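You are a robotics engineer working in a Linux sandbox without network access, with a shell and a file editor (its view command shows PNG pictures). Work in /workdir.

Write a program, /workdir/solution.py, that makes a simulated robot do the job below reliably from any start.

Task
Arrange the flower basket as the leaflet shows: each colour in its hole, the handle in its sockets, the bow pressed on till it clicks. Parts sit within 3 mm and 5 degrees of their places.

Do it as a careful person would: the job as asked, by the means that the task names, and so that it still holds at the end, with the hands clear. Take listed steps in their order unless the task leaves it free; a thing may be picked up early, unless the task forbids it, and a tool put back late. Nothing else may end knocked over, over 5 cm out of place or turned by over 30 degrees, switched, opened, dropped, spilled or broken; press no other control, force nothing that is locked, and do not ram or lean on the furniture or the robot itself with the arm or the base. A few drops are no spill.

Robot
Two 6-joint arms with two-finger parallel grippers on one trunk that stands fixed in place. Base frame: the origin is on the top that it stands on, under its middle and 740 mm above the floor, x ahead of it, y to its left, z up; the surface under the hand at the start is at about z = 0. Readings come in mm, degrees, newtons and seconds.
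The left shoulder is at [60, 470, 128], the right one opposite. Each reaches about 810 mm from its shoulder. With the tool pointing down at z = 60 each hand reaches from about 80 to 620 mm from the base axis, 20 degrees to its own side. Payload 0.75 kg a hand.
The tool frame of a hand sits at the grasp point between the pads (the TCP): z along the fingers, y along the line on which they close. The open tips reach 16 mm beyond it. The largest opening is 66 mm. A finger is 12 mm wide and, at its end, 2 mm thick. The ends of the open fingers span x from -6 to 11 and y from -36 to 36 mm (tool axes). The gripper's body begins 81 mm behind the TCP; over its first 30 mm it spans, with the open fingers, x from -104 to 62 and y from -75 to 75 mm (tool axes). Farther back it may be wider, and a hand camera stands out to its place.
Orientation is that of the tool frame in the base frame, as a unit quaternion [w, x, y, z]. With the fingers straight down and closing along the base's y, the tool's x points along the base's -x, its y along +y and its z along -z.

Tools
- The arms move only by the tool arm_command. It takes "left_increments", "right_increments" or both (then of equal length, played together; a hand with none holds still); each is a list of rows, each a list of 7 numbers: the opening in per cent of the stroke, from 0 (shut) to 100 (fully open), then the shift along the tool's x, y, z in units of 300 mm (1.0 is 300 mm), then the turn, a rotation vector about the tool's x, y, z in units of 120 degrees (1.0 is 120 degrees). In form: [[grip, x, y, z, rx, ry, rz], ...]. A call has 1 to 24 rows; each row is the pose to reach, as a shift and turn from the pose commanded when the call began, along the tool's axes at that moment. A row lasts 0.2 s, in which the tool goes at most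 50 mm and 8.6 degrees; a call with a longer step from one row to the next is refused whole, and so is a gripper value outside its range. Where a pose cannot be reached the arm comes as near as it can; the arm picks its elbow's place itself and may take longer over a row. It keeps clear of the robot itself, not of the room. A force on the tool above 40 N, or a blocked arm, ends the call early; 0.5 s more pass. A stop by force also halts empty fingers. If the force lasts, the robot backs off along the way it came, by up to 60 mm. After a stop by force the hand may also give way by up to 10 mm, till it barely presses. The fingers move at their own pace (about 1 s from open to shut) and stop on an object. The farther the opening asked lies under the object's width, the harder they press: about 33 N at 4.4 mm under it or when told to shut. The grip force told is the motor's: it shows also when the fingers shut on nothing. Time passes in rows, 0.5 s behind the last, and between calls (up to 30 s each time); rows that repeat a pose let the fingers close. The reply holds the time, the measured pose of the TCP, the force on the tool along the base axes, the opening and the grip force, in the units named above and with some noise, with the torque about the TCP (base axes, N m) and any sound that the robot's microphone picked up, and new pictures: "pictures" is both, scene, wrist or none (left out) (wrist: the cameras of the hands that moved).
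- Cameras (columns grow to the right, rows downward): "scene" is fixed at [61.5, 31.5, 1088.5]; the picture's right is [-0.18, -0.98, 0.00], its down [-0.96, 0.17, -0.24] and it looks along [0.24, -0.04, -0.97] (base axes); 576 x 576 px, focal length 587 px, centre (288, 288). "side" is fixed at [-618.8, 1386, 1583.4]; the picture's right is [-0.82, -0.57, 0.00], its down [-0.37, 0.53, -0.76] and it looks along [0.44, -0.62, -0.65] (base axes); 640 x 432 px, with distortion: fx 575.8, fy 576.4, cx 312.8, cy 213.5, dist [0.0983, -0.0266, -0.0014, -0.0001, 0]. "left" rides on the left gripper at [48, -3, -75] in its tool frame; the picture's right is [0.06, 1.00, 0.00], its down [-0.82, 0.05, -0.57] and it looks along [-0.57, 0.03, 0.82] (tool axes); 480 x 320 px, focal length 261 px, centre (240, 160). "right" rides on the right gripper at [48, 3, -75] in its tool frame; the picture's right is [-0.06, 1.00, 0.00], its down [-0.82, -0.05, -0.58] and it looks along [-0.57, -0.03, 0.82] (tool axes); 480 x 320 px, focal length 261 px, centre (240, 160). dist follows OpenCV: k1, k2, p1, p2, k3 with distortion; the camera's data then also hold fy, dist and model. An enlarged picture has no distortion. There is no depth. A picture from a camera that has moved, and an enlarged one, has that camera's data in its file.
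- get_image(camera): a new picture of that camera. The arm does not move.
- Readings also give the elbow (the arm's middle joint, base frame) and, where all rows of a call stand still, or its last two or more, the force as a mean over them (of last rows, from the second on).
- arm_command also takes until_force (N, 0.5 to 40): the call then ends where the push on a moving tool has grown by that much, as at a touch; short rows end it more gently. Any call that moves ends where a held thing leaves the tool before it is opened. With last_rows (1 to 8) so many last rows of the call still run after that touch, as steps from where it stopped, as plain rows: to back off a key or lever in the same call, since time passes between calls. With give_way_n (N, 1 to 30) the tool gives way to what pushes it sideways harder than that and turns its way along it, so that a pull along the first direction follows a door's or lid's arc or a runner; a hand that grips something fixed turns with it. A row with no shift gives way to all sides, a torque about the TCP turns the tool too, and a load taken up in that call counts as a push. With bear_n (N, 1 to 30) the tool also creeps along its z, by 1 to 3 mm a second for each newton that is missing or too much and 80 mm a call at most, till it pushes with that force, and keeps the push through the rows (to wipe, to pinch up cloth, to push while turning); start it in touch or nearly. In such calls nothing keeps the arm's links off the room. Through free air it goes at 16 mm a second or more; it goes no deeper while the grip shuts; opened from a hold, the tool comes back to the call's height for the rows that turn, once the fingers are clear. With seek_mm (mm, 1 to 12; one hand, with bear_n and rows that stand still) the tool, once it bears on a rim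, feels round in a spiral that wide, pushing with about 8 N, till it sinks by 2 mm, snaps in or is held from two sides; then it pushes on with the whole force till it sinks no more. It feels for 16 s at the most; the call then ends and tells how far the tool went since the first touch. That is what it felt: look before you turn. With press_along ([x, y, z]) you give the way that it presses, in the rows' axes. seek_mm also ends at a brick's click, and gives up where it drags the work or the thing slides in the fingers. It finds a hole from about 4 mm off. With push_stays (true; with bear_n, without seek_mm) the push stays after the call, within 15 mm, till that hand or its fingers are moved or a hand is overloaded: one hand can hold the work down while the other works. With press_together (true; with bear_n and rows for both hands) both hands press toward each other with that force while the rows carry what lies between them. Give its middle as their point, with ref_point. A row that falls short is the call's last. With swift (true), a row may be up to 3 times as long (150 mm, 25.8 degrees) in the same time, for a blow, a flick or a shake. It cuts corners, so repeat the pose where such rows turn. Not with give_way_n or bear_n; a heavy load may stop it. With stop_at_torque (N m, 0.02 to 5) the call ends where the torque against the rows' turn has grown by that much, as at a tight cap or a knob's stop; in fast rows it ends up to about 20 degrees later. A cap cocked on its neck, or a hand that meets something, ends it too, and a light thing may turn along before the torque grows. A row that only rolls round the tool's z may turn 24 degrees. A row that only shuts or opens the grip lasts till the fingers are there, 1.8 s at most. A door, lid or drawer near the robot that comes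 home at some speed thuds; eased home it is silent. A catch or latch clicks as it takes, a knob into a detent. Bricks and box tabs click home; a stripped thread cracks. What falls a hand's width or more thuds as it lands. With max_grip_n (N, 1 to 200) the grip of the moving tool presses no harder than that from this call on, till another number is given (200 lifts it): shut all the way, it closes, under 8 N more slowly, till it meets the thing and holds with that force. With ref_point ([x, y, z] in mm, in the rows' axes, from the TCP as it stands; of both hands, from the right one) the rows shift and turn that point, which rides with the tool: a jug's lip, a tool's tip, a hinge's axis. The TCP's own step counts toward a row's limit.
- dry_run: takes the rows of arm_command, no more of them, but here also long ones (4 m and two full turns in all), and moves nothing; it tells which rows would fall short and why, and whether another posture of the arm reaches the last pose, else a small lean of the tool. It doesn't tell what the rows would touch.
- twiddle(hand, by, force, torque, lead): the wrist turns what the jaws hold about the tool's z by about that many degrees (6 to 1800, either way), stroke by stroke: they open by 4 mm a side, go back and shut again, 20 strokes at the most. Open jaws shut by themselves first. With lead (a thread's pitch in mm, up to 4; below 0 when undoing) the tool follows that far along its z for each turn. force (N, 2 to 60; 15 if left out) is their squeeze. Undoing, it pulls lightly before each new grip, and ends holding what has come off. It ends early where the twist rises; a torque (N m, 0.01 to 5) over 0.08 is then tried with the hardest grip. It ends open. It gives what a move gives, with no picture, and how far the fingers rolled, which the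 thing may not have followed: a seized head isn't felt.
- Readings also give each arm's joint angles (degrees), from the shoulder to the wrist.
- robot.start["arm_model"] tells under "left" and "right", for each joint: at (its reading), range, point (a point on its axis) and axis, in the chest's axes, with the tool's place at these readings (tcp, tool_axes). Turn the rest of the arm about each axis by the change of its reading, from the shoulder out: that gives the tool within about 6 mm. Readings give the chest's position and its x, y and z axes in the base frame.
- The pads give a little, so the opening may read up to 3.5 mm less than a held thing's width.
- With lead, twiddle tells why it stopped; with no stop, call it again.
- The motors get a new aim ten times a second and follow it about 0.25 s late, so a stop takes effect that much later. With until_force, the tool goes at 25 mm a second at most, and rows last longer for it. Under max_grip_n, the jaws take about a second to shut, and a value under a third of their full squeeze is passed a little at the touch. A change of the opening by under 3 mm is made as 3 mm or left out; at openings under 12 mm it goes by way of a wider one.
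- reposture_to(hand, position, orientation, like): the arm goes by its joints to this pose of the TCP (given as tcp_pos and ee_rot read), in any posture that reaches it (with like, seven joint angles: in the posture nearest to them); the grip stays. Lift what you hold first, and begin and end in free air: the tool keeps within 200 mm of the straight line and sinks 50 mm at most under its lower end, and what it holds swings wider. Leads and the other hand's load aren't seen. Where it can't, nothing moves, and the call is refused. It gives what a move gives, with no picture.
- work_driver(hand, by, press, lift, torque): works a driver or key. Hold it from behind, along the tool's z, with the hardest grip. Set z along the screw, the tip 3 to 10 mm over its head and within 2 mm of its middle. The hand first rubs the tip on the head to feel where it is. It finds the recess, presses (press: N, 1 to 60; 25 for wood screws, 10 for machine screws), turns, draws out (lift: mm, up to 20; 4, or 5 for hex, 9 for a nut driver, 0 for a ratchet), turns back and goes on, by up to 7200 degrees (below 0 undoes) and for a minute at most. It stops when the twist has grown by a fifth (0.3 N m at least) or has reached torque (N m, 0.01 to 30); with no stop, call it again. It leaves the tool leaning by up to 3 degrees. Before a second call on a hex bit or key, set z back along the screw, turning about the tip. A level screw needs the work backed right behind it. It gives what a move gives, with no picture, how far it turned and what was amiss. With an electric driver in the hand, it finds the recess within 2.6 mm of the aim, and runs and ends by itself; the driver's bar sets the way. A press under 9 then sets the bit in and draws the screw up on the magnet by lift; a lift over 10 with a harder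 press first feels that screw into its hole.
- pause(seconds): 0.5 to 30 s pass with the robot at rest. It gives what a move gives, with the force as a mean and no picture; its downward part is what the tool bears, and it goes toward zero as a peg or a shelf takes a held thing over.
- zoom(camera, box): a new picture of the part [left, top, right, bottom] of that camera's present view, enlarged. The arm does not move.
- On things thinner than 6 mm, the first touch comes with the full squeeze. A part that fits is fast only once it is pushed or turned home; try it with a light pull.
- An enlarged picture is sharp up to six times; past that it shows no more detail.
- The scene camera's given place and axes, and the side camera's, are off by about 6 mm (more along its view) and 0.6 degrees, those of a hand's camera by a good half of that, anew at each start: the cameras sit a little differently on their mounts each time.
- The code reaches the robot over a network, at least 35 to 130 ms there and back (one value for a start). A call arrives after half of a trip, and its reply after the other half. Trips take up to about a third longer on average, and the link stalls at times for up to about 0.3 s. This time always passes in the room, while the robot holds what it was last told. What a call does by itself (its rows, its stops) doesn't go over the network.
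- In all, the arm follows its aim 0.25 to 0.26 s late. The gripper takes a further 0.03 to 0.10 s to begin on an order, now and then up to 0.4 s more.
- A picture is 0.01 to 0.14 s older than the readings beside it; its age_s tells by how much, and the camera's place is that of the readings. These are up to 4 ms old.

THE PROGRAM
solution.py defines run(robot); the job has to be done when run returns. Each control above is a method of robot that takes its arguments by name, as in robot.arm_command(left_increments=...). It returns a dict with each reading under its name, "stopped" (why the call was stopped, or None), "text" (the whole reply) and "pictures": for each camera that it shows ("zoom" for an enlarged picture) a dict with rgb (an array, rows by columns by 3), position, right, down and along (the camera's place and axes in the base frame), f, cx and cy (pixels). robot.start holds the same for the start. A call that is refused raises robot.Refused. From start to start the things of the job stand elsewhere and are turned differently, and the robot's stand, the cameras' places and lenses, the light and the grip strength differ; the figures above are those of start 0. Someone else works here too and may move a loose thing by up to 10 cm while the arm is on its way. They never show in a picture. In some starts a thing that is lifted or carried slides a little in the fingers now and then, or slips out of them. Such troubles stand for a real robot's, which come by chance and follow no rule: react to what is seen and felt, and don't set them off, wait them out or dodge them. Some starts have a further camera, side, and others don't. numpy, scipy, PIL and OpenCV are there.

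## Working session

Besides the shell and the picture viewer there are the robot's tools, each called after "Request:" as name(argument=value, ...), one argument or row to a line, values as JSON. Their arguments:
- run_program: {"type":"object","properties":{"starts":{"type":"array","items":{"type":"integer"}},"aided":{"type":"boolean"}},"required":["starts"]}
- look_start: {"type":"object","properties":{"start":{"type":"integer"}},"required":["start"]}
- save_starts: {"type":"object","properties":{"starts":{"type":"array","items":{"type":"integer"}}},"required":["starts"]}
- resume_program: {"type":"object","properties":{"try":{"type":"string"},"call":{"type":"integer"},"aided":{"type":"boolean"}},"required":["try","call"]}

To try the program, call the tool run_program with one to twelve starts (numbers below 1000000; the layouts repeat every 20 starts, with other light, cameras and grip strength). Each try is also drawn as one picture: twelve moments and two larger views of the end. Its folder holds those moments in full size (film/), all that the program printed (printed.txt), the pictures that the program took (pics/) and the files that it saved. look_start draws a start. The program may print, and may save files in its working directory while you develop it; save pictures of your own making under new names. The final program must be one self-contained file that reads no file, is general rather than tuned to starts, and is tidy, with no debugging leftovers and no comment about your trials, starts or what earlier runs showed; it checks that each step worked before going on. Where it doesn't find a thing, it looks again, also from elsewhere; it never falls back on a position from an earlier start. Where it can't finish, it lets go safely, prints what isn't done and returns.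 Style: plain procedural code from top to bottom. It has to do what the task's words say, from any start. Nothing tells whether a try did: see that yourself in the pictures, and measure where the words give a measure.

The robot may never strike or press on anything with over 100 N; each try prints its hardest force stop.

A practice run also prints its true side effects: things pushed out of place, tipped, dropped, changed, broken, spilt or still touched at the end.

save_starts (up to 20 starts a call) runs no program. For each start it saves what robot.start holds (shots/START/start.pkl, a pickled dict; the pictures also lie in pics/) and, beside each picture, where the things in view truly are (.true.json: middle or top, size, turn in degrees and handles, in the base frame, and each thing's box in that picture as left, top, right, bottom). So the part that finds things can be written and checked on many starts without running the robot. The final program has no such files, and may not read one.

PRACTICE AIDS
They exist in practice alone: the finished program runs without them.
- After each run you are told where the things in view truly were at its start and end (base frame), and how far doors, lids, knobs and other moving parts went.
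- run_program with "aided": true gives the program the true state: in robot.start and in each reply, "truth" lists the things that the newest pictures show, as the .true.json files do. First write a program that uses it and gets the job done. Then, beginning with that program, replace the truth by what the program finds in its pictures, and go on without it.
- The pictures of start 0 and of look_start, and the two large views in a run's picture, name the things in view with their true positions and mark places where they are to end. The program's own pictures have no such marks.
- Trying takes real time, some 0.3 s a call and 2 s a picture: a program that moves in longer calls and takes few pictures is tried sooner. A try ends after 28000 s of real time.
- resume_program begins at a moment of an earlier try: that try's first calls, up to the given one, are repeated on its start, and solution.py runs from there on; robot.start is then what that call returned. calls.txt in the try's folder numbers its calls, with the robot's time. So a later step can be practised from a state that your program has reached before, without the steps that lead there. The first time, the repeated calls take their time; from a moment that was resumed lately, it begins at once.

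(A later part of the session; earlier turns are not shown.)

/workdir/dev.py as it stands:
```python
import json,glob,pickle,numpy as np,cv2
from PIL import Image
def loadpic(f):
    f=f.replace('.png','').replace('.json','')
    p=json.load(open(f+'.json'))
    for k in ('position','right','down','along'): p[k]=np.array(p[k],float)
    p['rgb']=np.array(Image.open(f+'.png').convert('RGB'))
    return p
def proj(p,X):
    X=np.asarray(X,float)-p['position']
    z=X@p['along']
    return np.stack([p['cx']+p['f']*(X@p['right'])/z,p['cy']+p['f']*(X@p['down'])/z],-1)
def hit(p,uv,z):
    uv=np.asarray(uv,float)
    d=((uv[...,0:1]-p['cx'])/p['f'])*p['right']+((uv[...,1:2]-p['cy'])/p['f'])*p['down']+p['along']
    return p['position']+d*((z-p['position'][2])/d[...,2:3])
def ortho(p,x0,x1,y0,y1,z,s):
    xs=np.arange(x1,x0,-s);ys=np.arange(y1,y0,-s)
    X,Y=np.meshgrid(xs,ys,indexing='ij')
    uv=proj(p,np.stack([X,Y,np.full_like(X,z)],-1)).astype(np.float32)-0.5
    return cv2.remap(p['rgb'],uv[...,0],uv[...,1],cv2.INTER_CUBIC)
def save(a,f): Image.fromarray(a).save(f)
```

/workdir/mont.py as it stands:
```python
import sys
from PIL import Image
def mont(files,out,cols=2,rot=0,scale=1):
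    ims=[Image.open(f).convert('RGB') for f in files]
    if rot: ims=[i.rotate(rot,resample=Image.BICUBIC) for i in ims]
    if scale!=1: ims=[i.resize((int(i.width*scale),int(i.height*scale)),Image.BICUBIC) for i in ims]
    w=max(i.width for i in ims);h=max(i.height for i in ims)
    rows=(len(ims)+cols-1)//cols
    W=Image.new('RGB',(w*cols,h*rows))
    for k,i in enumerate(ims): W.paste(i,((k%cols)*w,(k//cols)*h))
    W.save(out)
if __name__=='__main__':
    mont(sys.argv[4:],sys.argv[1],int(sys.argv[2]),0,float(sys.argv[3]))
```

```bash
cd /workdir; ls runs/004_start7; head -95 runs/004_start7/printed.txt | cut -c1-130; python3 -c "
import pickle,numpy as np
L=pickle.load(open('runs/004_start7/log.pkl','rb'))
print(np.round(np.diff([l['wall'] for l in L]),1))
from mont import *
import glob
f=sorted(glob.glob('runs/004_start7/pics/0*_left.png'))[1:];mont(f,'pics/a.png',3)
"
```

```text
calls.txt
film
film.png
log.pkl
pics
printed.txt
solution.py
/workdir/runs/004_start7 True
rep t 1.2 pos [302.7, 401.3, 276.4] dp [ 2.7  1.3 -3.6] dR [0.3 1.  0.1] F [3.4, 0.2, 1.5] w 66.1 0.0
time_s: 1.2
left_tcp_pos: [302.7, 401.3, 276.4]
left_ee_rot: [-0.009, -0.001, 1.0, 0.003]
left_force: [3.4, 0.2, 1.5]
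left_wrist_torque: [0.05, 0.03, -0.03]
left_grip_width: 66.1
left_gripper_force: 0.0
left_joint angles: [15.8, -18.9, 0.0, 100.2, 0.0, 99.7, 15.8]
left_elbow: [21.1, 480.8, 431.1]
right_tcp_pos: [306.8, -285.0, 299.8]
right_ee_rot: [-0.007, -0.001, 1.0, -0.007]
right_force: [0.0, -1.5, 0.3]
right_wrist_torque: [0.04, 0.01, 0.01]
right_grip_width: 66.1
right_gripper_force: 0.1
right_joint angles: [36.9, -7.5, 0.0, 84.7, -0.1, 103.9, 36.8]
right_elbow: [75.9, -457.9, 432.9]
chest position: [0.0, 0.1, 128.1]
chest axes: [[1.0, 0.0, 0.0], [0.0, 1.0, 0.0], [0.0, 0.0, 1.0]]
rep t 2.4 pos [300.9, -398.4, 276.5] dp [ 0.9  1.6 -3.5] dR [-0.6  0.9  0. ] F [3.1, 2.4, 1.9] w 66.1 0.1
view t 4.0 pos [300.0, 302.9, 237.3] dp [ 0.   2.9 -2.7] dR [0.5 0.7 0.1] F [-0.8, 2.0, 0.3] w 66.1 0.2
view t 5.8 pos [259.4, 154.0, 223.4] dp [-0.6  4.  -6.6] dR [1.1 0.7 0.1] F [-1.7, 3.8, -1.8] w 66.1 0.1
view t 8.3 pos [259.2, 148.6, 221.2] dp [-0.8 -1.4 -8.8] dR [ 1.1  0.9 -0.1] F [2.2, -4.3, 2.2] w 66.1 0.1
view t 10.1 pos [326.7, 20.2, 189.3] dp [ -3.3   0.2 -10.7] dR [ 1.4  0.5 -0.2] F [-4.7, 5.2, -3.0] w 66.1 0.1
view t 11.9 pos [331.7, 21.8, 133.0] dp [  1.7   1.8 -17. ] dR [1.7 1.2 0.1] F [2.2, -5.1, 0.6] w 66.1 0.0
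view t 13.7 pos [324.0, -47.7, 138.3] dp [ -6.    2.3 -11.7] dR [ 1.3  0.6 -0.2] F [-3.5, 4.5, -1.4] w 66.1 0.0
view t 15.8 pos [330.7, 51.9, 219.5] dp [  0.7   1.9 -20.5] dR [2.2 1.4 0.6] F [0.5, -1.5, -1.5] w 66.1 0.0
view t 18.2 pos [377.7, 197.5, 233.5] dp [ -2.3  -2.5 -16.5] dR [ 1.4  2.  -0.1] F [-0.6, -0.5, -2.4] w 66.1 0.0
view t 27.4 pos [379.6, 198.1, 238.5] dp [ -0.4  -1.9 -11.5] dR [ 1.1  1.3 -0.6] F [2.0, -0.2, 0.4] w 66.1 0.0
view t 29.8 pos [300.6, 300.8, 244.9] dp [ 0.6  0.8 -5.1] dR [0.7 1.  0.7] F [2.1, -1.6, 2.2] w 66.1 0.1
view t 32.4 pos [347.5, 299.9, 243.9] dp [-2.5 -0.1 -6.1] dR [0.6 0.9 0.1] F [-3.1, 1.2, -2.5] w 66.1 0.1
view t 33.8 pos [302.7, 300.8, 233.1] dp [ 2.7  0.8 -6.9] dR [0.3 1.3 0. ] F [3.8, -1.8, 1.2] w 66.1 0.1
small 0 1 t 38.3 pos [330.7, 35.1, 140.1] dp [-0.3  5.1 -9.9] dR [1.4 0.8 0.6] F [-3.1, 4.9, -1.0] w 66.1 0.0
small 0 1 t 39.3 pos [330.6, 34.8, 140.1] dp [-1.4  4.8 -9.9] dR [1.3 0.7 0.4] F [-2.6, 3.7, -0.8] w 66.1 0.2
small 0 1 t 40.3 pos [330.8, 34.1, 139.4] dp [ -2.2   4.1 -10.6] dR [1.4 0.7 0.4] F [-3.4, 4.9, -1.7] w 66.1 0.2
small 0 1 t 41.3 pos [330.8, 33.8, 139.8] dp [ -3.2   3.8 -10.2] dR [1.3 0.7 0.3] F [-3.6, 4.3, -0.4] w 66.1 0.1
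small 0 1 t 42.3 pos [331.6, 32.5, 139.3] dp [ -3.4   2.5 -10.7] dR [1.4 0.8 0.1] F [-3.0, 3.8, -1.0] w 66.1 0.0
small 0 1 t 43.3 pos [331.9, 31.9, 140.1] dp [-4.1  1.9 -9.9] dR [1.4 0.7 0. ] F [-3.4, 4.9, -0.3] w 66.1 0.1
small 0 -1 t 44.3 pos [332.0, 31.9, 140.1] dp [-3.   1.9 -9.9] dR [1.3 0.7 0. ] F [-1.8, 1.9, 0.0] w 66.1 0.1
small 0 -1 t 45.2 pos [332.2, 31.7, 140.2] dp [-1.8  1.7 -9.8] dR [1.2 0.6 0.1] F [-0.9, -0.3, 0.0] w 66.1 0.1
small 0 -1 t 46.2 pos [332.6, 31.7, 140.1] dp [-0.4  1.7 -9.9] dR [1.2 0.6 0.1] F [1.0, -1.6, 0.7] w 66.1 0.0
small 0 -1 t 47.2 pos [332.5, 31.7, 140.0] dp [  0.5   1.7 -10. ] dR [1.2 0.6 0.1] F [1.6, -0.4, 1.4] w 66.1 0.0
small 0 -1 t 48.2 pos [332.5, 32.0, 139.2] dp [  1.5   2.  -10.8] dR [1.2 0.6 0.1] F [2.9, -2.8, 0.1] w 66.1 0.0
small 0 -1 t 49.2 pos [332.3, 32.2, 139.0] dp [  2.3   2.2 -11. ] dR [1.2 0.6 0.1] F [1.4, -2.6, 1.1] w 66.1 0.0
small 0 -1 t 50.2 pos [331.5, 32.3, 138.0] dp [  2.5   2.3 -12. ] dR [1.4 0.8 0.2] F [2.3, -3.3, 0.0] w 66.1 0.1
small 0 -1 t 51.2 pos [330.5, 32.5, 136.5] dp [  2.5   2.5 -13.5] dR [1.4 0.9 0.2] F [2.9, -3.3, 0.3] w 66.1 0.0
small 0 4 t 52.1 pos [330.0, 32.9, 136.5] dp [ -2.    2.9 -13.5] dR [1.5 0.9 0.2] F [-2.5, 3.3, -0.8] w 66.1 0.0
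small 0 -4 t 53.1 pos [330.3, 32.6, 136.5] dp [  2.3   2.6 -13.5] dR [1.4 0.9 0.2] F [3.5, -3.0, 1.2] w 66.1 0.1
small 0 2 t 54.1 pos [330.2, 32.6, 136.5] dp [  0.2   2.6 -13.5] dR [1.4 0.9 0.2] F [-0.1, -0.7, -1.2] w 66.1 0.1
small 1 1 t 55.1 pos [330.2, 32.5, 136.5] dp [  0.2   1.5 -13.5] dR [1.4 0.9 0.2] F [1.8, -2.6, 0.5] w 66.1 0.0
small 1 1 t 56.1 pos [329.9, 33.0, 135.8] dp [ -0.1   1.  -14.2] dR [1.5 1.  0.3] F [2.3, -3.4, -0.3] w 66.1 0.1
small 1 1 t 57.1 pos [329.7, 33.3, 135.3] dp [ -0.3   0.3 -14.7] dR [1.6 0.9 0.3] F [2.9, -4.3, 0.4] w 66.1 0.1
small 1 1 t 58.1 pos [328.8, 34.6, 133.2] dp [ -1.2   0.6 -16.8] dR [1.8 1.2 0.2] F [3.0, -4.7, 0.2] w 66.1 0.1
small 1 1 t 59.0 pos [328.6, 34.8, 133.0] dp [ -1.4  -0.2 -17. ] dR [1.8 1.2 0.1] F [3.8, -5.1, 0.4] w 66.1 0.0
small 1 1 t 60.0 pos [327.8, 35.9, 132.6] dp [ -2.2  -0.1 -17.4] dR [1.9 1.2 0.1] F [3.5, -5.0, -0.1] w 66.1 0.0
small 1 -1 t 61.0 pos [327.8, 36.0, 132.7] dp [ -2.2   1.  -17.3] dR [1.9 1.2 0.1] F [2.0, -3.1, -0.5] w 66.1 0.0
small 1 -1 t 62.0 pos [327.8, 36.0, 132.8] dp [ -2.2   2.  -17.2] dR [1.8 1.2 0.1] F [2.0, -1.6, -1.4] w 66.1 0.1
small 1 -1 t 63.0 pos [327.8, 36.1, 133.0] dp [ -2.2   3.1 -17. ] dR [1.9 1.2 0.1] F [-0.8, 0.6, -0.7] w 66.1 0.1
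small 1 -1 t 64.0 pos [328.1, 36.2, 133.5] dp [ -1.9   4.2 -16.5] dR [1.9 1.2 0.1] F [-0.8, 1.6, -1.2] w 66.1 0.1
small 1 -1 t 65.0 pos [328.4, 35.1, 135.6] dp [ -1.6   4.1 -14.4] dR [ 1.7  1.1 -0. ] F [-2.0, 2.2, -1.7] w 66.1 0.0
small 1 -1 t 66.0 pos [329.0, 34.6, 136.4] dp [ -1.    4.6 -13.6] dR [ 1.6  1.  -0. ] F [-1.7, 2.8, -0.5] w 66.1 0.1
small 1 -1 t 67.0 pos [329.3, 34.0, 137.1] dp [ -0.7   5.  -12.9] dR [1.4 0.9 0.2] F [-0.5, 2.0, -0.3] w 66.1 0.1
small 1 -1 t 67.9 pos [329.5, 33.2, 138.7] dp [ -0.5   5.2 -11.3] dR [1.3 0.9 0.2] F [-2.3, 4.9, -0.9] w 66.1 0.1
small 1 4 t 68.9 pos [329.3, 33.8, 137.2] dp [ -0.7   1.8 -12.8] dR [1.4 0.9 0.2] F [2.8, -3.3, 0.1] w 66.1 0.0
small 1 -4 t 69.9 pos [329.2, 33.8, 137.3] dp [ -0.8   5.8 -12.7] dR [1.4 0.9 0.2] F [-3.0, 4.4, -1.3] w 66.1 0.1
small 1 2 t 70.9 pos [329.0, 33.9, 137.3] dp [ -1.    3.9 -12.7] dR [1.4 0.9 0.2] F [-2.0, 2.4, -1.1] w 66.1 0.0
small 2 1 t 71.9 pos [328.9, 34.0, 137.5] dp [ -1.1   4.  -13.5] dR [1.5 0.9 0.2] F [-1.1, 2.3, -0.2] w 66.1 0.1
small 2 1 t 72.9 pos [328.7, 34.2, 137.5] dp [ -1.3   4.2 -14.5] dR [1.6 1.  0.2] F [-1.6, 2.0, -1.3] w 66.1 0.1
small 2 1 t 73.9 pos [328.6, 33.9, 138.7] dp [ -1.4   3.9 -14.3] dR [ 1.6  1.  -0. ] F [-1.3, 3.4, -1.6] w 66.1 0.0
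small 2 1 t 74.9 pos [328.6, 33.8, 139.0] dp [ -1.4   3.8 -15. ] dR [ 1.6  1.  -0. ] F [-2.5, 1.9, -0.9] w 66.1 0.0
small 2 1 t 75.8 pos [328.2, 34.2, 139.0] dp [ -1.8   4.2 -16. ] dR [ 1.7  1.1 -0. ] F [-1.1, 1.8, -0.4] w 66.1 0.1
small 2 1 t 76.8 pos [328.5, 33.7, 140.7] dp [ -1.5   3.7 -15.3] dR [ 1.7  1.1 -0. ] F [-2.3, 1.8, -1.7] w 66.1 0.0
small 2 -1 t 77.8 pos [328.6, 33.6, 140.9] dp [ -1.4   3.6 -14.1] dR [ 1.6  1.  -0. ] F [0.2, 0.8, -0.2] w 66.1 0.0
small 2 -1 t 78.8 pos [329.0, 33.1, 141.0] dp [ -1.    3.1 -13. ] dR [1.5 0.9 0.1] F [-0.2, 0.0, -0.2] w 66.1 0.1
small 2 -1 t 79.8 pos [329.1, 33.0, 141.0] dp [ -0.9   3.  -12. ] dR [1.4 0.9 0.1] F [-0.4, 0.5, 0.1] w 66.1 0.1
small 2 -1 t 80.8 pos [329.2, 32.8, 141.1] dp [ -0.8   2.8 -10.9] dR [1.4 0.8 0.1] F [-1.5, 1.2, -1.1] w 66.1 0.0
small 2 -1 t 81.8 pos [329.9, 32.2, 141.4] dp [-0.1  2.2 -9.6] dR [1.1 0.7 0.1] F [0.7, -0.7, 0.8] w 66.1 0.1
small 2 -1 t 82.8 pos [330.3, 31.7, 141.4] dp [ 0.3  1.7 -8.6] dR [1.  0.5 0.2] F [1.2, -1.3, 1.6] w 66.1 0.1
small 2 -1 t 83.8 pos [330.5, 31.5, 141.4] dp [ 0.5  1.5 -7.6] dR [1.  0.5 0.2] F [2.4, -0.8, 0.6] w 66.1 0.0
small 2 -1 t 84.7 pos [330.2, 32.0, 139.6] dp [ 0.2  2.  -8.4] dR [1.  0.5 0.2] F [0.9, -2.5, 1.5] w 66.1 0.0
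small 2 4 t 85.7 pos [328.8, 33.2, 139.1] dp [ -1.2   3.2 -12.9] dR [1.5 0.9 0.1] F [-1.3, 1.8, -1.0] w 66.1 0.0
small 2 -4 t 86.7 pos [329.7, 32.5, 139.5] dp [-0.3  2.5 -8.5] dR [1.2 0.6 0.1] F [0.0, 0.8, -0.5] w 66.1 0.0
small 2 2 t 87.7 pos [329.6, 32.5, 139.5] dp [ -0.4   2.5 -10.5] dR [1.2 0.6 0.1] F [-0.1, 1.5, -0.5] w 66.1 0.0
view t 92.9 pos [298.7, -302.3, 237.8] dp [-1.3 -2.3 -2.2] dR [-0.5  0.6  0. ] F [0.0, -1.8, 1.0] w 66.1 0.0
view t 94.7 pos [258.9, -153.5, 222.2] dp [-1.1 -3.5 -7.8] dR [-1.1  0.7  0.1] F [-1.7, -3.5, -2.4] w 66.1 0.0
view t 97.2 pos [260.1, -147.9, 221.5] dp [ 0.1  2.1 -8.5] dR [-1.4  0.8 -0.2] F [0.8, 4.3, 1.3] w 66.1 0.0
view t 99.0 pos [326.3, -21.9, 187.8] dp [ -3.7  -1.9 -12.2] dR [-1.7  0.8 -0.1] F [-4.1, -4.2, -1.7] w 66.1 0.0
view t 100.8 pos [331.8, -21.6, 132.0] dp [  1.8  -1.6 -18. ] dR [-1.8  1.2 -0. ] F [1.8, 3.6, -1.3] w 66.1 0.0
view t 102.6 pos [327.2, 47.9, 137.1] dp [ -2.8  -2.1 -12.9] dR [-1.4  0.9 -0. ] F [-3.4, -4.5, -1.1] w 66.1 0.1
view t 104.6 pos [332.5, -51.2, 220.2] dp [  2.5  -1.2 -19.8] dR [-2.1  1.6 -0.7] F [1.2, 0.9, -1.1] w 66.1 0.0
view t 107.0 pos [379.3, -199.0, 234.9] dp [ -0.7   1.  -15.1] dR [-1.6  1.9 -0.2] F [-0.1, 0.3, -2.1] w 66.1 0.1
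view t 116.2 pos [380.8, -198.9, 237.9] dp [  0.8   1.1 -12.1] dR [-1.   1.3  0.5] F [2.1, 3.0, 1.2] w 66.1 0.2
view t 118.6 pos [301.2, -300.1, 245.2] dp [ 1.2 -0.1 -4.8] dR [-0.7  0.9 -0.7] F [2.5, 1.8, 2.5] w 66.1 0.0
[0.9 0.9 1.4 1.6 2.2 1.5 1.6 1.9 1.7 1.9 3.1 3.4 2.2 2.4 1.4 2.4 0.6 0.6
 0.8 0.7 0.7 0.7 0.7 0.7 1.  0.8 0.7 0.7 0.6 0.6 0.9 0.7 0.7 0.6 0.7 0.7
 0.9 0.7 0.6 0.7 0.7 0.7 0.9 0.6 0.7 0.7 0.6 0.7 0.9 0.6 0.7 0.7 0.6 0.7
 1.  0.7 0.7 0.7 0.7 0.6 1.  0.7 0.6 0.6 0.6 0.6 0.9 2.5 1.8 1.7 2.6 1.6
 1.6 1.8 1.8 1.9 3.1 4.  2.2 2.2 1.4 1.1]
```

View /workdir/pics/a.png

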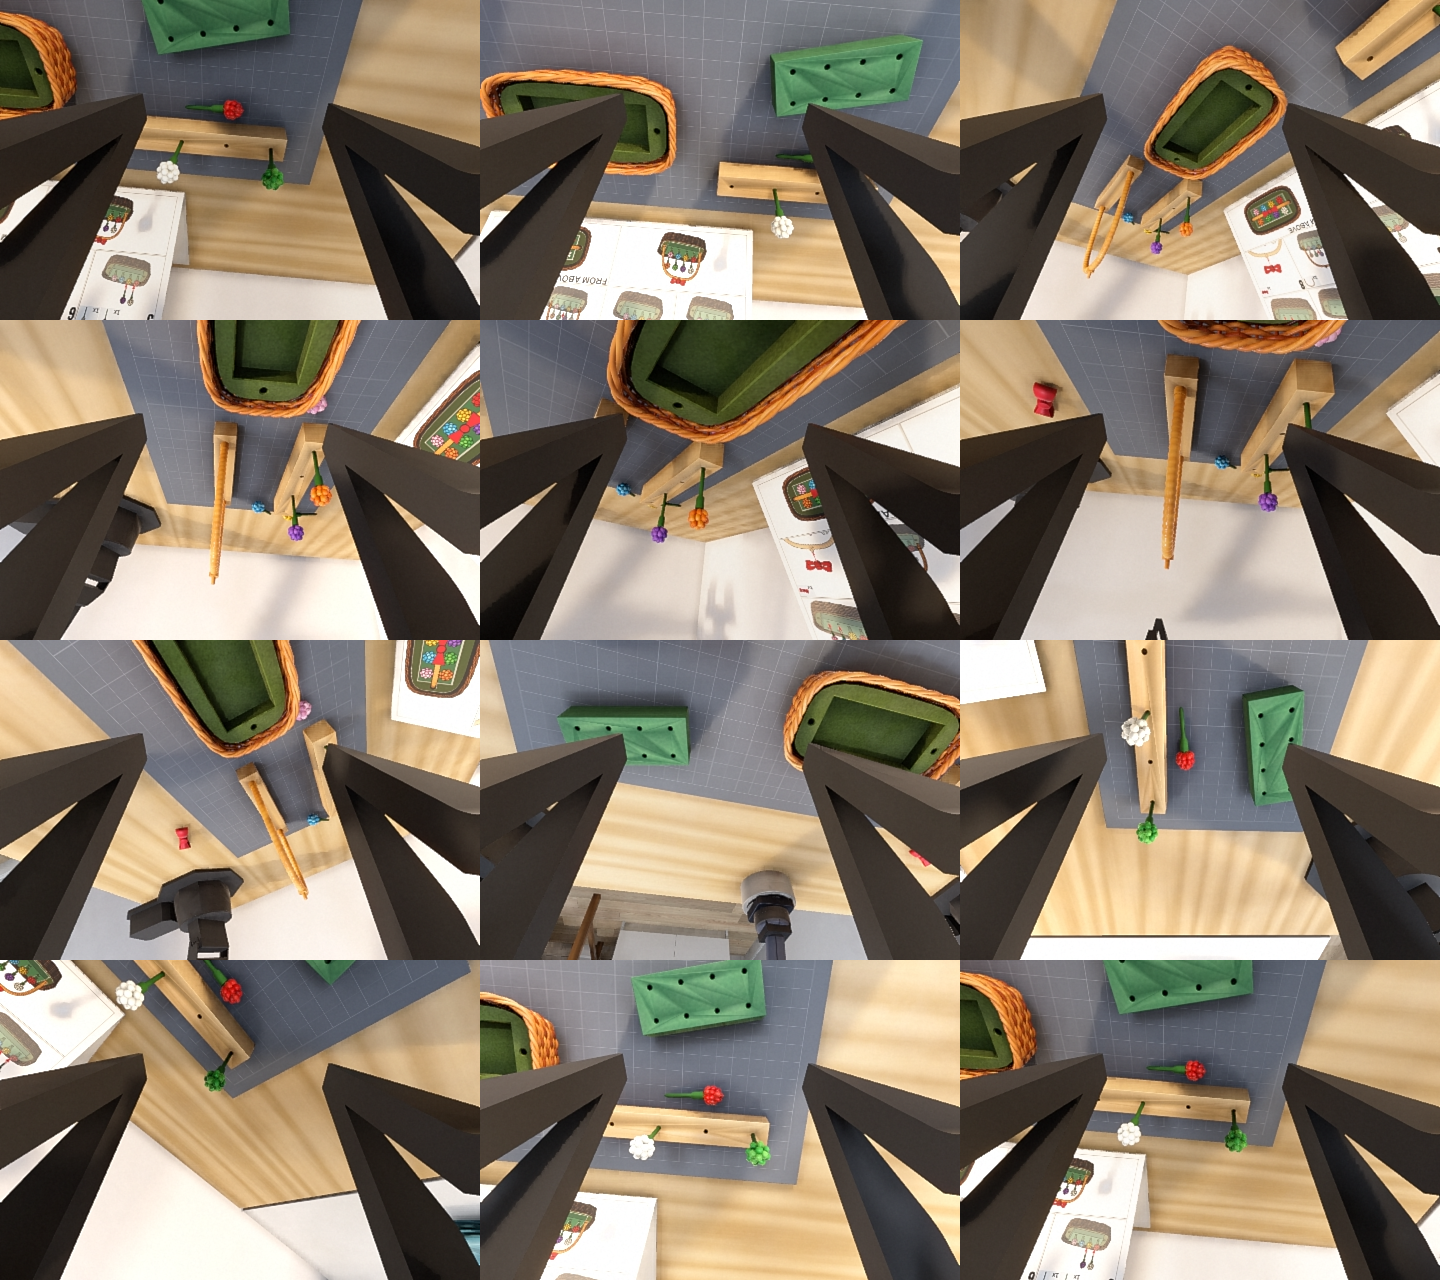

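```bash
cd /workdir; cat > kin.py <<'EOF'
import numpy as np
from scipy.spatial.transform import Rotation as Rot
SH={'left':np.array([60.,470,128]),'right':np.array([60.,-470,128])}
UP,FORE,HAND=np.hypot(300,60),300.,199.7
BEND=np.degrees(np.arctan2(60,300))
def rx(a):
    c,s=np.cos(np.radians(a)),np.sin(np.radians(a));return np.array([[1,0,0],[0,c,-s],[0,s,c]])
def ry(a):
    c,s=np.cos(np.radians(a)),np.sin(np.radians(a));return np.array([[c,0,s],[0,1,0],[-s,0,c]])
def rz(a):
    c,s=np.cos(np.radians(a)),np.sin(np.radians(a));return np.array([[c,-s,0],[s,c,0],[0,0,1]])
TOOL=ry(90)
def fk(a,q,full=False):
    A=rz(q[0]); e=SH[a]+A@ry(q[1]+BEND)@[0,0,UP]
    B=A@ry(q[1]+q[2]-90); w=e+B[:,0]*FORE
    C=B@rx(q[3]); R=C@ry(q[4])@rx(q[5])@TOOL
    p=w+R[:,2]*HAND
    if full: return p,R,[SH[a],SH[a],e,w,w,w],[np.array([0,0,1.]),A[:,1],A[:,1],B[:,0],C[:,1],R[:,2]]
    return p,R
def ik(a,p,R):
    w=p-R[:,2]*HAND-SH[a]; r=np.hypot(w[0],w[1]); d=np.linalg.norm(w)
    q0=np.degrees(np.arctan2(w[1],w[0]))
    al=np.degrees(np.arccos(np.clip((UP**2+d*d-FORE**2)/(2*UP*d),-1,1)))
    be=np.degrees(np.arccos(np.clip((UP**2+FORE**2-d*d)/(2*UP*FORE),-1,1)))
    q1=np.degrees(np.arctan2(r,w[2]))-al-BEND
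    q2=180-be+BEND
    M=(rz(q0)@ry(q1+q2-90)).T@R@TOOL.T
    return np.array([q0,q1,q2,*np.degrees([np.arctan2(M[1,0],-M[2,0]),np.arccos(np.clip(M[0,0],-1,1)),np.arctan2(M[0,1],M[0,2])])])
def quat2R(q): return Rot.from_quat([q[1],q[2],q[3],q[0]]).as_matrix()
def logv(R): return np.degrees(Rot.from_matrix(R).as_rotvec())
def rv(v): return Rot.from_rotvec(np.radians(v)).as_matrix()
EOF
python3 -c "
from kin import *
import pickle
np.set_printoptions(precision=2,suppress=True,linewidth=200)
L=pickle.load(open('runs/004_start7/log.pkl','rb'))
for i,l in enumerate(L[:68]):
  a='left'
  q=ik(a,np.array(l[a+'_tcp_pos']),quat2R(l[a+'_ee_rot'])); qc=ik(a,*l['cmd'][a][:2])
  j=np.array(l[a+'_joint angles'])[[0,1,3,4,5,6]]
  if i<18: print(l['tag'],q,j,qc-q, fk(a,q,1)[2][2]-l[a+'_elbow'])
  elif i<52: print(l['tag'],q-q0,qc-q,l[a+'_force'],l[a+'_wrist_torque'])
  if i==17:q0=q
"
```

```text
start [  0.3   -2.6   80.65   0.01 103.1    0.19] [ -0.3  -2.4  80.4   0.  103.2  -0.3] [0. 0. 0. 0. 0. 0.] [-0.9   0.25  0.52]
rep [-15.84 -18.94 100.34   0.05  99.68 -15.95] [ 15.8 -18.9 100.2   0.   99.7  15.8] [-0.42 -1.01  0.16 -0.05 -0.24 -0.31] [-0.17  0.29  0.13]
rep [-15.86 -19.   100.46   0.05  99.63 -15.97] [ 15.8 -18.9 100.4   0.   99.7  15.8] [-0.4  -0.95  0.05 -0.05 -0.19 -0.29] [-0.48  0.39  0.09]
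view [-34.84 -12.18 101.6   -0.02  91.41 -34.95] [ 34.8 -12.1 101.5   0.1  91.5  34.9] [-0.48 -0.22 -0.3   0.02 -0.3  -0.36] [ 0.17 -0.34 -0.09]
view [-57.76   3.52  86.61   0.03  91.2  -57.88] [57.7  3.6 86.5  0.1 91.2 57.7] [-0.23 -0.17 -1.05 -0.03 -0.11 -0.12] [-0.23 -0.44 -0.25]
view [-57.83  -5.39  98.65  -0.76  73.12   2.36] [57.8 -5.3 98.5  0.7 73.3 -2.4] [ 0.15 -1.07 -0.29  0.13 -0.    0.07] [-0.1   0.19  0.41]
view [-55.16  22.51  68.18 -11.43  74.45  36.56] [ 55.1  22.6  68.1  11.5  74.5 -36.7] [ 0.43 -0.62 -0.79 -0.4   0.03  0.26] [0.2  0.43 0.26]
view [-58.44  16.77  90.38  -1.24  44.96   2.06] [58.5 16.9 90.2  1.1 45.1 -2.1] [-0.37 -1.77 -0.05  0.39 -0.28 -0.43] [0.27 0.38 0.12]
view [-56.81  27.7   74.09 -23.45  51.78  43.49] [ 56.8  27.9  73.9  23.5  52.  -43.6] [ 0.47 -0.18 -1.48 -0.3   0.33  0.25] [-0.49 -0.15  0.84]
view [-56.73  15.64  72.57  -0.91  74.44  62.73] [ 56.7  15.7  72.5   0.9  74.5 -62.8] [-0.11 -1.39 -1.35 -0.21  0.12  0.55] [ 0.18  0.17 -0.29]
view [-40.53  13.48  71.31  -0.18  97.64 129.58] [  40.5   13.5   71.3    0.2   97.6 -129.6] [ 0.38 -1.39 -1.24  0.18  0.19  0.27] [ 0.58 -0.26 -0.14]
 [-40.45  13.32  70.65   0.16  97.92   0.32] [40.4 13.4 70.5 -0.1 98.  -0.3] [ 0.3  -1.23 -0.58 -0.16 -0.08 -0.47] [0.13 0.37 0.2 ]
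view [ -40.41   13.28   70.61    0.03   97.83 -129.75] [ 40.4  13.4  70.5   0.   97.8 129.7] [ 0.25 -1.19 -0.54 -0.03  0.01 -0.4 ] [0.05 0.57 0.29]
view [-44.43 -21.49 110.61  14.11  78.02 -91.4 ] [ 44.4 -21.4 110.6 -14.1  77.9  91.4] [-0.28 -0.8  -0.11  0.15 -0.36  0.36] [0.4  0.04 0.23]
view [-25.61   7.37  80.21  -9.   111.36 -27.73] [ 25.6   7.5  80.    9.1 111.5  27.7] [ 0.23 -0.15 -1.17 -0.07  0.33  0.32] [-0.65  0.65 -0.37]
view [-34.59 -11.28 101.51  -0.43  91.   -34.59] [ 34.6 -11.2 101.4   0.4  91.   34.6] [-0.72 -1.12 -0.22  0.43  0.11 -0.72] [ 0.23 -0.19 -0.16]
 [-53.68  21.31  79.56 -12.48  64.82  39.41] [ 53.7  21.4  79.4  12.4  64.9 -39.4] [-0.33 -0.33 -1.15 -0.36 -0.06  0.46] [-0.22  0.13 -0.31]
small [-53.72  21.51  79.2  -12.48  64.98  39.41] [ 53.7  21.5  79.2  12.5  64.9 -39.4] [-0.18 -0.41 -0.97 -0.39 -0.13  0.55] [ 0.1  -0.57  0.32]
small [ 0.02 -0.03  0.08 -0.14 -0.15  0.25] [-0.1  -0.26 -1.23 -0.26  0.11  0.39] [-2.6, 3.7, -0.8] [0.02, -0.04, 0.03]
small [-0.05  0.21 -0.19 -0.01 -0.01  0.12] [ 0.07 -0.38 -1.14 -0.42  0.05  0.62] [-3.4, 4.9, -1.7] [-0.01, -0.05, 0.05]
small [-0.03  0.18 -0.18 -0.15 -0.09  0.36] [ 0.15 -0.23 -1.34 -0.3   0.22  0.47] [-3.6, 4.3, -0.4] [-0.01, -0.06, 0.09]
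small [-0.03  0.58 -0.74 -0.17  0.19  0.48] [ 0.25 -0.51 -0.97 -0.31  0.03  0.43] [-3.0, 3.8, -1.0] [-0.02, -0.05, 0.01]
small [-0.04  0.7  -1.07 -0.14  0.42  0.49] [ 0.36 -0.51 -0.82 -0.35 -0.12  0.5 ] [-3.4, 4.9, -0.3] [-0.03, -0.05, 0.05]
small [-0.04  0.63 -0.96 -0.14  0.26  0.52] [ 0.26 -0.57 -0.75 -0.34 -0.04  0.39] [-1.8, 1.9, 0.0] [0.02, 0.02, 0.02]
small [-0.04  0.6  -0.91 -0.12  0.11  0.45] [ 0.16 -0.65 -0.61 -0.33  0.02  0.38] [-0.9, -0.3, 0.0] [0.06, 0.03, 0.0]
small [-0.    0.65 -0.97 -0.13  0.13  0.49] [ 0.02 -0.82 -0.36 -0.3  -0.08  0.25] [1.0, -1.6, 0.7] [0.02, 0.03, 0.0]
small [-0.01  0.65 -0.94 -0.13  0.1   0.48] [-0.07 -0.93 -0.21 -0.27 -0.15  0.16] [1.6, -0.4, 1.4] [0.08, 0.02, -0.04]
small [ 0.01  0.63 -0.76 -0.16 -0.06  0.54] [-0.19 -1.03 -0.21 -0.23 -0.07  0.01] [2.9, -2.8, 0.1] [0.05, -0.01, -0.06]
small [ 0.    0.58 -0.64 -0.16 -0.12  0.55] [-0.29 -1.1  -0.14 -0.2  -0.09 -0.09] [1.4, -2.6, 1.1] [0.0, 0.01, -0.04]
small [-0.06  0.65 -0.6  -0.16 -0.02  0.41] [-0.32 -1.29 -0.   -0.18 -0.28 -0.04] [2.3, -3.3, 0.0] [0.07, 0.01, -0.07]
small [-0.14  0.63 -0.29 -0.18 -0.21  0.39] [-0.35 -1.39 -0.13 -0.14 -0.18 -0.11] [2.9, -3.3, 0.3] [-0.01, 0.0, -0.04]
small [-0.15  0.58 -0.23 -0.19 -0.11  0.37] [ 0.07 -0.87 -0.92 -0.22  0.06  0.27] [-2.5, 3.3, -0.8] [-0.06, -0.05, 0.03]
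small [-0.15  0.59 -0.23 -0.18 -0.23  0.38] [-0.34 -1.35 -0.19 -0.14 -0.16 -0.1 ] [3.5, -3.0, 1.2] [0.01, 0.04, -0.02]
small [-0.16  0.58 -0.21 -0.18 -0.24  0.37] [-0.12 -1.11 -0.57 -0.19  0.02  0.09] [-0.1, -0.7, -1.2] [-0.05, -0.03, -0.04]
small [-0.17  0.6  -0.23 -0.17 -0.23  0.36] [-0.04 -1.28 -0.3  -0.22 -0.05  0.2 ] [1.8, -2.6, 0.5] [0.08, 0.06, -0.01]
small [-0.16  0.57 -0.07 -0.18 -0.27  0.22] [ 0.02 -1.42 -0.21 -0.25 -0.09  0.44] [2.3, -3.4, -0.3] [0.08, 0.06, -0.01]
small [-0.2   0.52  0.08 -0.05 -0.37  0.16] [ 0.14 -1.53 -0.11 -0.4  -0.06  0.6 ] [2.9, -4.3, 0.4] [0.06, 0.04, -0.01]
small [-0.13  0.51  0.47 -0.27 -0.38  0.43] [ 0.14 -1.69 -0.25 -0.21 -0.12  0.43] [3.0, -4.7, 0.2] [0.05, 0.04, 0.0]
small [-0.12  0.47  0.58 -0.3  -0.45  0.54] [ 0.21 -1.8  -0.12 -0.22 -0.12  0.42] [3.8, -5.1, 0.4] [0.06, 0.0, 0.01]
small [-0.16  0.29  0.9  -0.19 -0.47  0.48] [ 0.32 -1.78 -0.19 -0.36 -0.16  0.58] [3.5, -5.0, -0.1] [0.07, 0.01, -0.01]
small [-0.15  0.27  0.91 -0.19 -0.46  0.49] [ 0.24 -1.61 -0.45 -0.33 -0.1   0.47] [2.0, -3.1, -0.5] [0.07, 0.03, 0.04]
small [-0.12  0.19  1.05 -0.32 -0.63  0.6 ] [ 0.13 -1.36 -0.84 -0.16  0.14  0.27] [2.0, -1.6, -1.4] [0.03, -0.04, 0.01]
small [-0.15  0.25  0.9  -0.19 -0.42  0.49] [ 0.09 -1.26 -0.93 -0.27 -0.01  0.27] [-0.8, 0.6, -0.7] [-0.04, -0.04, 0.03]
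small [-0.11  0.24  0.8  -0.19 -0.32  0.5 ] [-0.03 -1.09 -1.08 -0.24 -0.04  0.16] [-0.8, 1.6, -1.2] [-0.02, -0.01, 0.0]
small [-0.12  0.23  0.46 -0.27 -0.19  0.63] [-0.09 -0.92 -1.   -0.12 -0.09 -0.07] [-2.0, 2.2, -1.7] [-0.02, -0.01, 0.0]
small [-0.11  0.28  0.25 -0.25 -0.14  0.62] [-0.18 -0.8  -1.03 -0.11 -0.08 -0.16] [-1.7, 2.8, -0.5] [-0.02, -0.02, -0.01]
small [-0.15  0.23  0.23 -0.19 -0.32  0.41] [-0.21 -0.59 -1.26 -0.14  0.17 -0.05] [-0.5, 2.0, -0.3] [-0.08, -0.03, 0.0]
small [-0.15  0.24 -0.07 -0.27 -0.16  0.39] [-0.28 -0.44 -1.22 -0.03  0.09 -0.13] [-2.3, 4.9, -0.9] [-0.09, 0.0, -0.05]
small [-0.16  0.25  0.16 -0.18 -0.29  0.38] [ 0.03 -1.1  -0.45 -0.24 -0.07  0.28] [2.8, -3.3, 0.1] [0.07, 0.01, 0.04]
small [-0.17  0.24  0.17 -0.18 -0.28  0.37] [-0.26 -0.44 -1.46 -0.13  0.21 -0.11] [-3.0, 4.4, -1.3] [0.0, -0.01, 0.0]
small [-0.14  0.19  0.26 -0.32 -0.32  0.46] [-0.15 -0.72 -1.04 -0.05  0.11  0.  ] [-2.0, 2.4, -1.1] [-0.08, -0.04, 0.01]
small [-0.18  0.24  0.12 -0.18 -0.12  0.34] [-0.1  -0.79 -1.04 -0.16  0.07  0.08] [-1.1, 2.3, -0.2] [-0.04, -0.02, 0.02]
```

```bash
cd /workdir; sed -i 's/np.hypot(300,60),300.,199.7/np.hypot(300,59.55),300.,199.75/; s/np.arctan2(60,300)/np.arctan2(59.55,300)/' kin.py; python3 -c "
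from dev import *
acc=None
for i in [4,5,6,7,8]:
    p=loadpic(f'runs/003_start7/pics/00{i}_zoom')
    o=ortho(p,180,520,-410,420,6.,0.5)
    acc=o if acc is None else np.where(acc.sum(2,keepdims=True)>0,acc,o)
acc=acc.copy()
for x in range(195,496,20): cv2.line(acc,(0,int((520-x)*2)),(15,int((520-x)*2)),(255,0,0))
for y in range(-395,406,20): cv2.line(acc,(int((420-y)*2),0),(int((420-y)*2),15),(255,0,0))
save(acc,'pics/a.png')
"
```

```text
(no output)
```

View /workdir/pics/a.png

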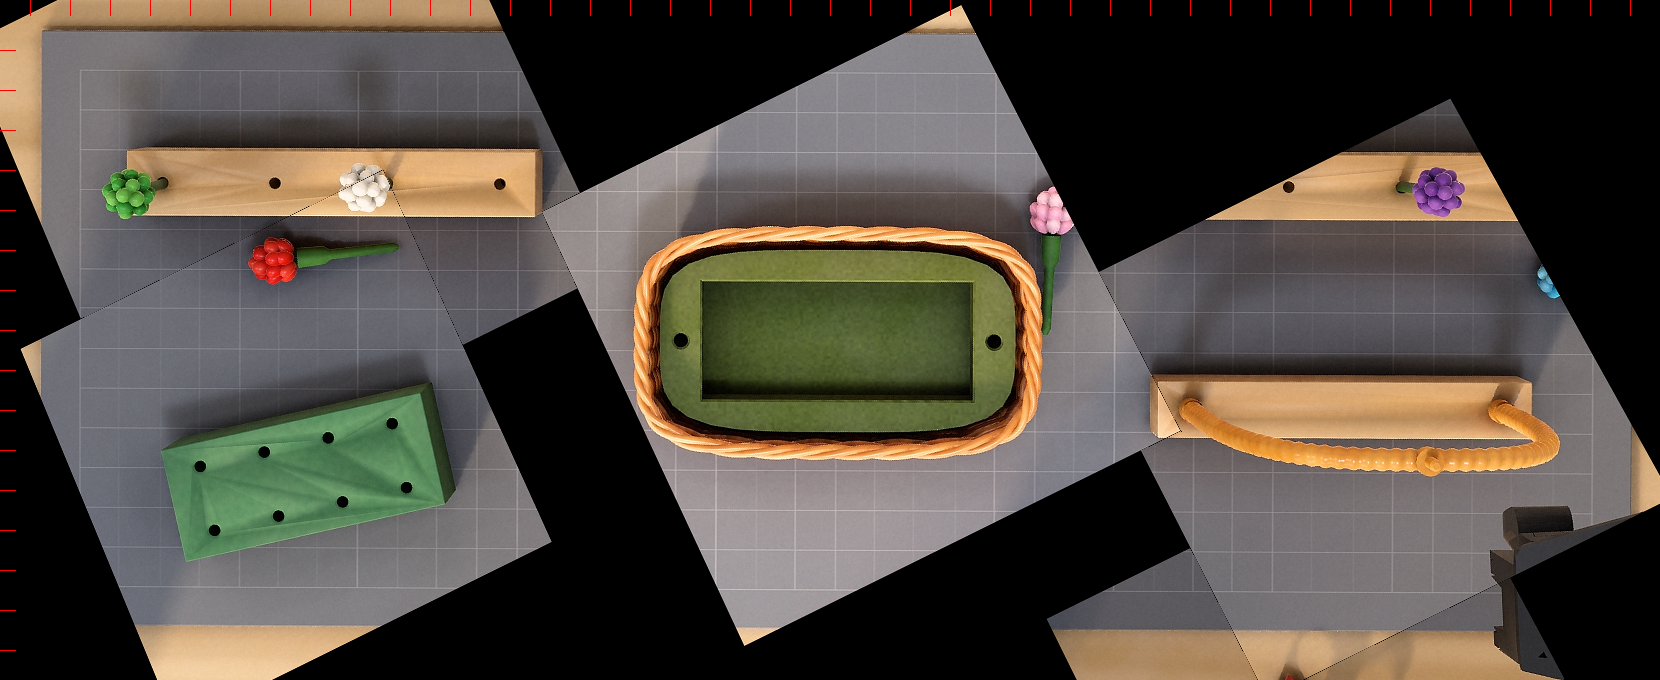

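```bash
cd /workdir; cat > vis.py <<'EOF'
import numpy as np, cv2
from scipy.spatial.transform import Rotation as Rot
from kin import rv, logv
BOARD_Z=6.0
def camera(pic):
    R=np.column_stack([pic['right'],pic['down'],pic['along']]).astype(float)
    u,_,v=np.linalg.svd(R)
    return {'p':np.array(pic['position'],float),'R':u@v,'f':float(pic['f']),'c':np.array([pic['cx'],pic['cy']],float)-0.5,'rgb':np.asarray(pic['rgb'])}
def project(cam,X):
    Y=(np.asarray(X,float)-cam['p'])@cam['R']
    return cam['c']+cam['f']*Y[...,:2]/np.maximum(Y[...,2:],1e-3)
def rays(cam,uv):
    d=(np.asarray(uv,float)-cam['c'])/cam['f']
    return np.concatenate([d,np.ones_like(d[...,:1])],-1)@cam['R'].T
def on_level(cam,uv,z):
    d=rays(cam,uv)
    return cam['p']+d*((z-cam['p'][2])/np.minimum(d[...,2:],-1e-3))
def pixel_grid(cam):
    h,w=cam['rgb'].shape[:2]
    return np.stack(np.meshgrid(np.arange(w),np.arange(h)),-1).astype(float)
def disk(n): return cv2.getStructuringElement(cv2.MORPH_ELLIPSE,(n,n))
def grid_points(cam,margin=30):
    rgb=cam['rgb'].astype(np.float32)
    X=on_level(cam,pixel_grid(cam),BOARD_Z)
    dist=np.linalg.norm(X-cam['p'],axis=-1)
    down=(cam['p'][2]-BOARD_Z)/dist
    inside=(abs(X[...,0])<135+margin)&(abs(X[...,1])<385+margin)&(20*cam['f']/dist*down>7)
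    if inside.sum()<2000: return np.zeros((0,2)),np.zeros(0)
    width=cam['f']/np.median(dist[inside])*0.5
    k=int(2*np.ceil(1.5+width)+1)
    base=cv2.medianBlur(cam['rgb'],k+2).astype(np.float32)+4
    light=np.log(base.mean(-1))
    tint=np.stack([np.log(base[...,0]/base[...,2]),np.log(base[...,1]**2/base[...,0]/base[...,2])/2],-1)
    grey=(tint[...,0]<0.25)&(tint[...,0]>-0.6)&(abs(tint[...,1])<0.13)&(light>np.log(42))&(light<np.log(215))
    flat=cv2.morphologyEx(light,cv2.MORPH_GRADIENT,disk(k+2))<0.16
    ok=inside&(cv2.erode(grey.astype(np.uint8),disk(5))>0)&flat
    g=cv2.GaussianBlur(np.log(rgb.mean(-1)+4)-light,(0,0),max(0.6,width/2))
    g-=cv2.blur(g,(2*k+1,2*k+1))*0.5
    if ok.sum()<1000: return np.zeros((0,2)),np.zeros(0)
    noise=1.48*np.median(abs(g[ok]-np.median(g[ok])))
    v,u=np.nonzero(ok&(g>max(0.02,2.8*noise)))
    return np.column_stack([u,v]).astype(float),np.minimum(g[v,u],0.12)
def grid_offsets(X):
    return np.stack([X[...,0]%20-10,(X[...,1]+10)%20-10],-1)
def grid_fit(cam,uv,w,sig_deg,sig_mm,widths=(3,2,1.5,1,.7,.7)):
    p,R=cam['p'].copy(),cam['R'].copy()
    d0=rays(dict(cam,R=np.eye(3)),uv)
    prior=np.diag([1/sig_mm**2]*3+[1/np.radians(sig_deg)**2]*3)
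    for s in widths:
        d=d0@R.T; t=(BOARD_Z-p[2])/d[:,2]; V=d*t[:,None]; X=p+V
        off=grid_offsets(X)
        G=np.zeros((len(X),2,3)); G[:,0,0]=G[:,1,1]=1; G[:,:,2]=-d[:,:2]/d[:,2:]
        size=np.linalg.norm((G@R)[:,:,:2],axis=-1)*t[:,None]/cam['f']
        size=np.hypot(size,0.3)
        e=off/size
        k=np.argmin(abs(e),1); i=np.arange(len(X))
        g=G[i,k]/size[i,k,None]; e=e[i,k]
        J=np.hstack([g,np.cross(V,g)])
        on=(abs(X[:,0])<131.5)&(abs(X[:,1])<381.5)
        ww=on*w/0.08/(1+(e/s)**2)**2*0.1
        H=(J*ww[:,None]).T@J
        x=np.linalg.solve(H+prior,-(J*ww[:,None]).T@e)
        p=p+x[:3]; R=rv(np.degrees(x[3:]))@R
    score=(w*on*(np.exp(-e**2/2)-np.minimum(0.9,2.5*size.sum(1)/20))).sum()/w.sum()
    return dict(cam,p=p,R=R),H,score
def grid_search(cam,uv,w,deg,mm):
    X=on_level(cam,uv,BOARD_Z)
    near=np.linalg.norm(X-cam['p'],axis=1)
    mid=np.median(X[near<=np.percentile(near,70)],0)
    r=np.linalg.norm(X-mid,axis=1)
    sel=np.argsort(r)[:max(300,(r<80).sum())]; sel=sel[::len(sel)//600+1]
    d=rays(cam,uv[sel]); cands=[]
    steps=np.arange(-np.floor(deg/1.5),np.floor(deg/1.5)+1)*1.5
    h=cam['p'][2]-BOARD_Z
    hs=h+np.arange(-np.floor(mm/h/0.025),np.floor(mm/h/0.025)+1)*0.025*h
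    for a in steps:
        for b in steps:
            Q=rv(np.column_stack([0*steps,0*steps,steps]))@rv([a,b,0])
            e=np.einsum('kij,nj->kni',Q,d); e=-e[...,:2]/e[...,2:]
            z=np.einsum('hknj,n->hkj',np.exp(2j*np.pi/20*hs[:,None,None,None]*e),w[sel])
            sc=np.sqrt(abs(z)).sum(-1); i,k=np.unravel_index(sc.argmax(),sc.shape)
            xy=-np.angle(z[i,k])*10/np.pi+[10,0]
            xy+=20*np.round((cam['p'][:2]-xy)/20)
            cands.append((sc[i,k],dict(cam,p=np.array([*xy,hs[i]+BOARD_Z]),R=Q[k]@cam['R'])))
    cands.sort(key=lambda c:-c[0]); best=None
    for _,c in cands[:4]:
        for rad in (90,140):
            s=np.argsort(r)[:max(300,(r<rad).sum())]
            c=grid_fit(c,uv[s],w[s],2,5,(3,2,1.5))[0]
        fit=grid_fit(c,uv,w,2,5)
        if best is None or fit[2]>best[2]: best=fit
    return best
def draw_grid(cam,uv=None,scale=1):
    im=cv2.resize(cam['rgb'],None,fx=scale,fy=scale)
    if uv is not None:
        for u,v in uv: im[int(v*scale),int(u*scale)]=(255,255,0)
    def line(a,b,col):
        P=np.linspace(a,b,60); P=P[((P-cam['p'])@cam['R'][:,2])>20]
        if len(P)>1: cv2.polylines(im,[np.clip((project(cam,P)*scale*16),-1e6,1e6).astype(np.int32)],False,col,1,cv2.LINE_AA,4)
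    for x in (-150,150): line([x,-400,6],[x,400,6],(255,0,0))
    for y in (-400,400): line([-150,y,6],[150,y,6],(255,0,0))
    for x in range(-130,131,20):
        for y in range(-380,381,20):
            if (np.array([x,y,6])-cam['p'])@cam['R'][:,2]>20:
                u=project(cam,[x,y,6])*scale
                if abs(u).max()<3000: cv2.circle(im,(int(u[0]*16),int(u[1]*16)),16,(255,0,0),-1,cv2.LINE_AA,4)
    return im
EOF
cat > t1.py <<'EOF'
from dev import *; from vis import *; import kin,time,sys
np.set_printoptions(precision=2,suppress=True,linewidth=200)
ims=[];out=[]
for a in('left','right'):
  for f in sorted(glob.glob(f'runs/004_start7/pics/0*_{a}.png'))[1:]:
    c=camera(loadpic(f)); c['p']-=[345,5,0]
    t=time.time();uv,w=grid_points(c)
    fit,H,sc=grid_search(c,uv,w,7.5,20)
    print(f[-14:],len(uv),'%.2f'%sc,fit['p']-c['p'],logv(fit['R']@c['R'].T),np.sqrt(np.diag(np.linalg.inv(H+1e-9*np.eye(6))))*[1,1,1,57,57,57],'%.1f'%(time.time()-t))
    ims.append(draw_grid(fit,uv))
save(np.vstack([np.hstack(ims[i:i+3]) for i in range(0,12,3)]),'pics/a.png')
EOF
python3 t1.py
```

```text
s/003_left.png 1983 0.63 [-0.11  0.08 -0.76] [-3.53 -0.07  0.52] [1.9  2.11 0.98 0.34 0.36 0.1 ] 0.2
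s/004_left.png 4327 0.61 [-1.03 19.69  0.53] [-3.15  1.23  0.61] [0.89 0.81 0.51 0.14 0.17 0.04] 0.3
s/006_left.png 2631 0.62 [-1.82 13.97  0.42] [-3.15  1.14  0.78] [1.34 1.16 1.03 0.22 0.25 0.11] 0.3
s/007_left.png 2100 0.59 [-2.   -5.61  1.59] [-3.27  0.99  1.02] [1.59 0.99 0.79 0.21 0.25 0.14] 0.3
s/008_left.png 2253 0.63 [ 0.89 -4.75  3.54] [-3.06  1.08  1.36] [0.91 0.58 0.58 0.16 0.17 0.1 ] 0.4
s/010_left.png 2037 0.63 [-0.02 -5.38  4.51] [-3.05  0.88  1.94] [1.23 0.64 0.73 0.2  0.19 0.17] 0.3
s/011_left.png 2342 0.59 [-4.75 14.76  0.16] [-3.37  1.08  0.76] [1.84 1.25 1.12 0.26 0.29 0.13] 0.3
s/012_left.png 3194 0.63 [-7.24 -2.51 -1.58] [-3.65  0.3   0.41] [1.4  0.94 0.61 0.15 0.26 0.06] 0.3
s/015_left.png 2338 0.64 [-5.88  4.18  2.37] [-3.64  0.21  0.3 ] [1.85 1.64 0.76 0.3  0.32 0.09] 0.3
s/017_left.png 1543 0.63 [-3.68  3.45  1.91] [-3.61  0.55  0.09] [2.59 3.27 1.58 0.58 0.47 0.19] 0.3
s/018_left.png 3012 0.62 [-20.37   1.74  -2.89] [-3.37 -0.62  0.91] [1.96 1.37 0.52 0.22 0.33 0.06] 0.2
s/019_left.png 2189 0.63 [-0.1  -0.21 -0.56] [-3.49 -0.06  0.54] [1.83 1.96 0.92 0.32 0.35 0.1 ] 0.2
/083_right.png 1442 0.61 [ 0.19 19.96 -3.54] [ 2.56 -0.87  2.72] [2.54 2.71 1.42 0.46 0.48 0.12] 0.3
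/085_right.png 3435 0.59 [ -0.79 -38.81  -2.88] [2.61 0.29 2.67] [1.07 1.06 0.6  0.18 0.21 0.06] 0.3
/086_right.png 1487 0.54 [-21.54   8.32  -1.33] [ 1.77 -0.75  2.37] [1.94 1.79 1.88 0.35 0.39 0.19] 0.2
/087_right.png 1487 0.61 [-2.27  8.67 -0.77] [ 2.17 -1.44  1.89] [2.25 1.26 1.07 0.3  0.36 0.2 ] 0.4
/089_right.png 1745 0.65 [0.17 6.77 1.3 ] [ 1.41 -1.4   1.68] [1.19 0.78 0.76 0.23 0.23 0.15] 0.4
/090_right.png 1563 0.63 [-0.5   7.52  1.88] [ 1.9  -2.24  0.71] [1.83 1.03 1.1  0.32 0.27 0.27] 0.4
/091_right.png 1742 0.57 [ -5.28 -11.07  -1.17] [ 1.92 -1.38  2.33] [2.27 1.81 1.38 0.36 0.37 0.15] 0.2
/093_right.png 2004 0.59 [ -9.73 -15.34  -1.67] [ 2.86 -1.56  2.77] [2.08 1.82 1.09 0.31 0.4  0.1 ] 0.2
/096_right.png 1565 0.60 [-6.13 16.88  0.09] [ 3.2  -0.83  2.82] [2.59 2.89 1.2  0.54 0.44 0.14] 0.3
/097_right.png 787 0.49 [ 8.69 23.06 -0.45] [ 4.25 -1.74  4.14] [ 9.08 15.59  4.23  2.72  1.65  0.79] 0.3
/099_right.png 2139 0.49 [ 18.57 -21.45  -6.42] [ 3.45 -1.4   2.21] [4.31 2.64 1.11 0.46 0.74 0.11] 0.3
```

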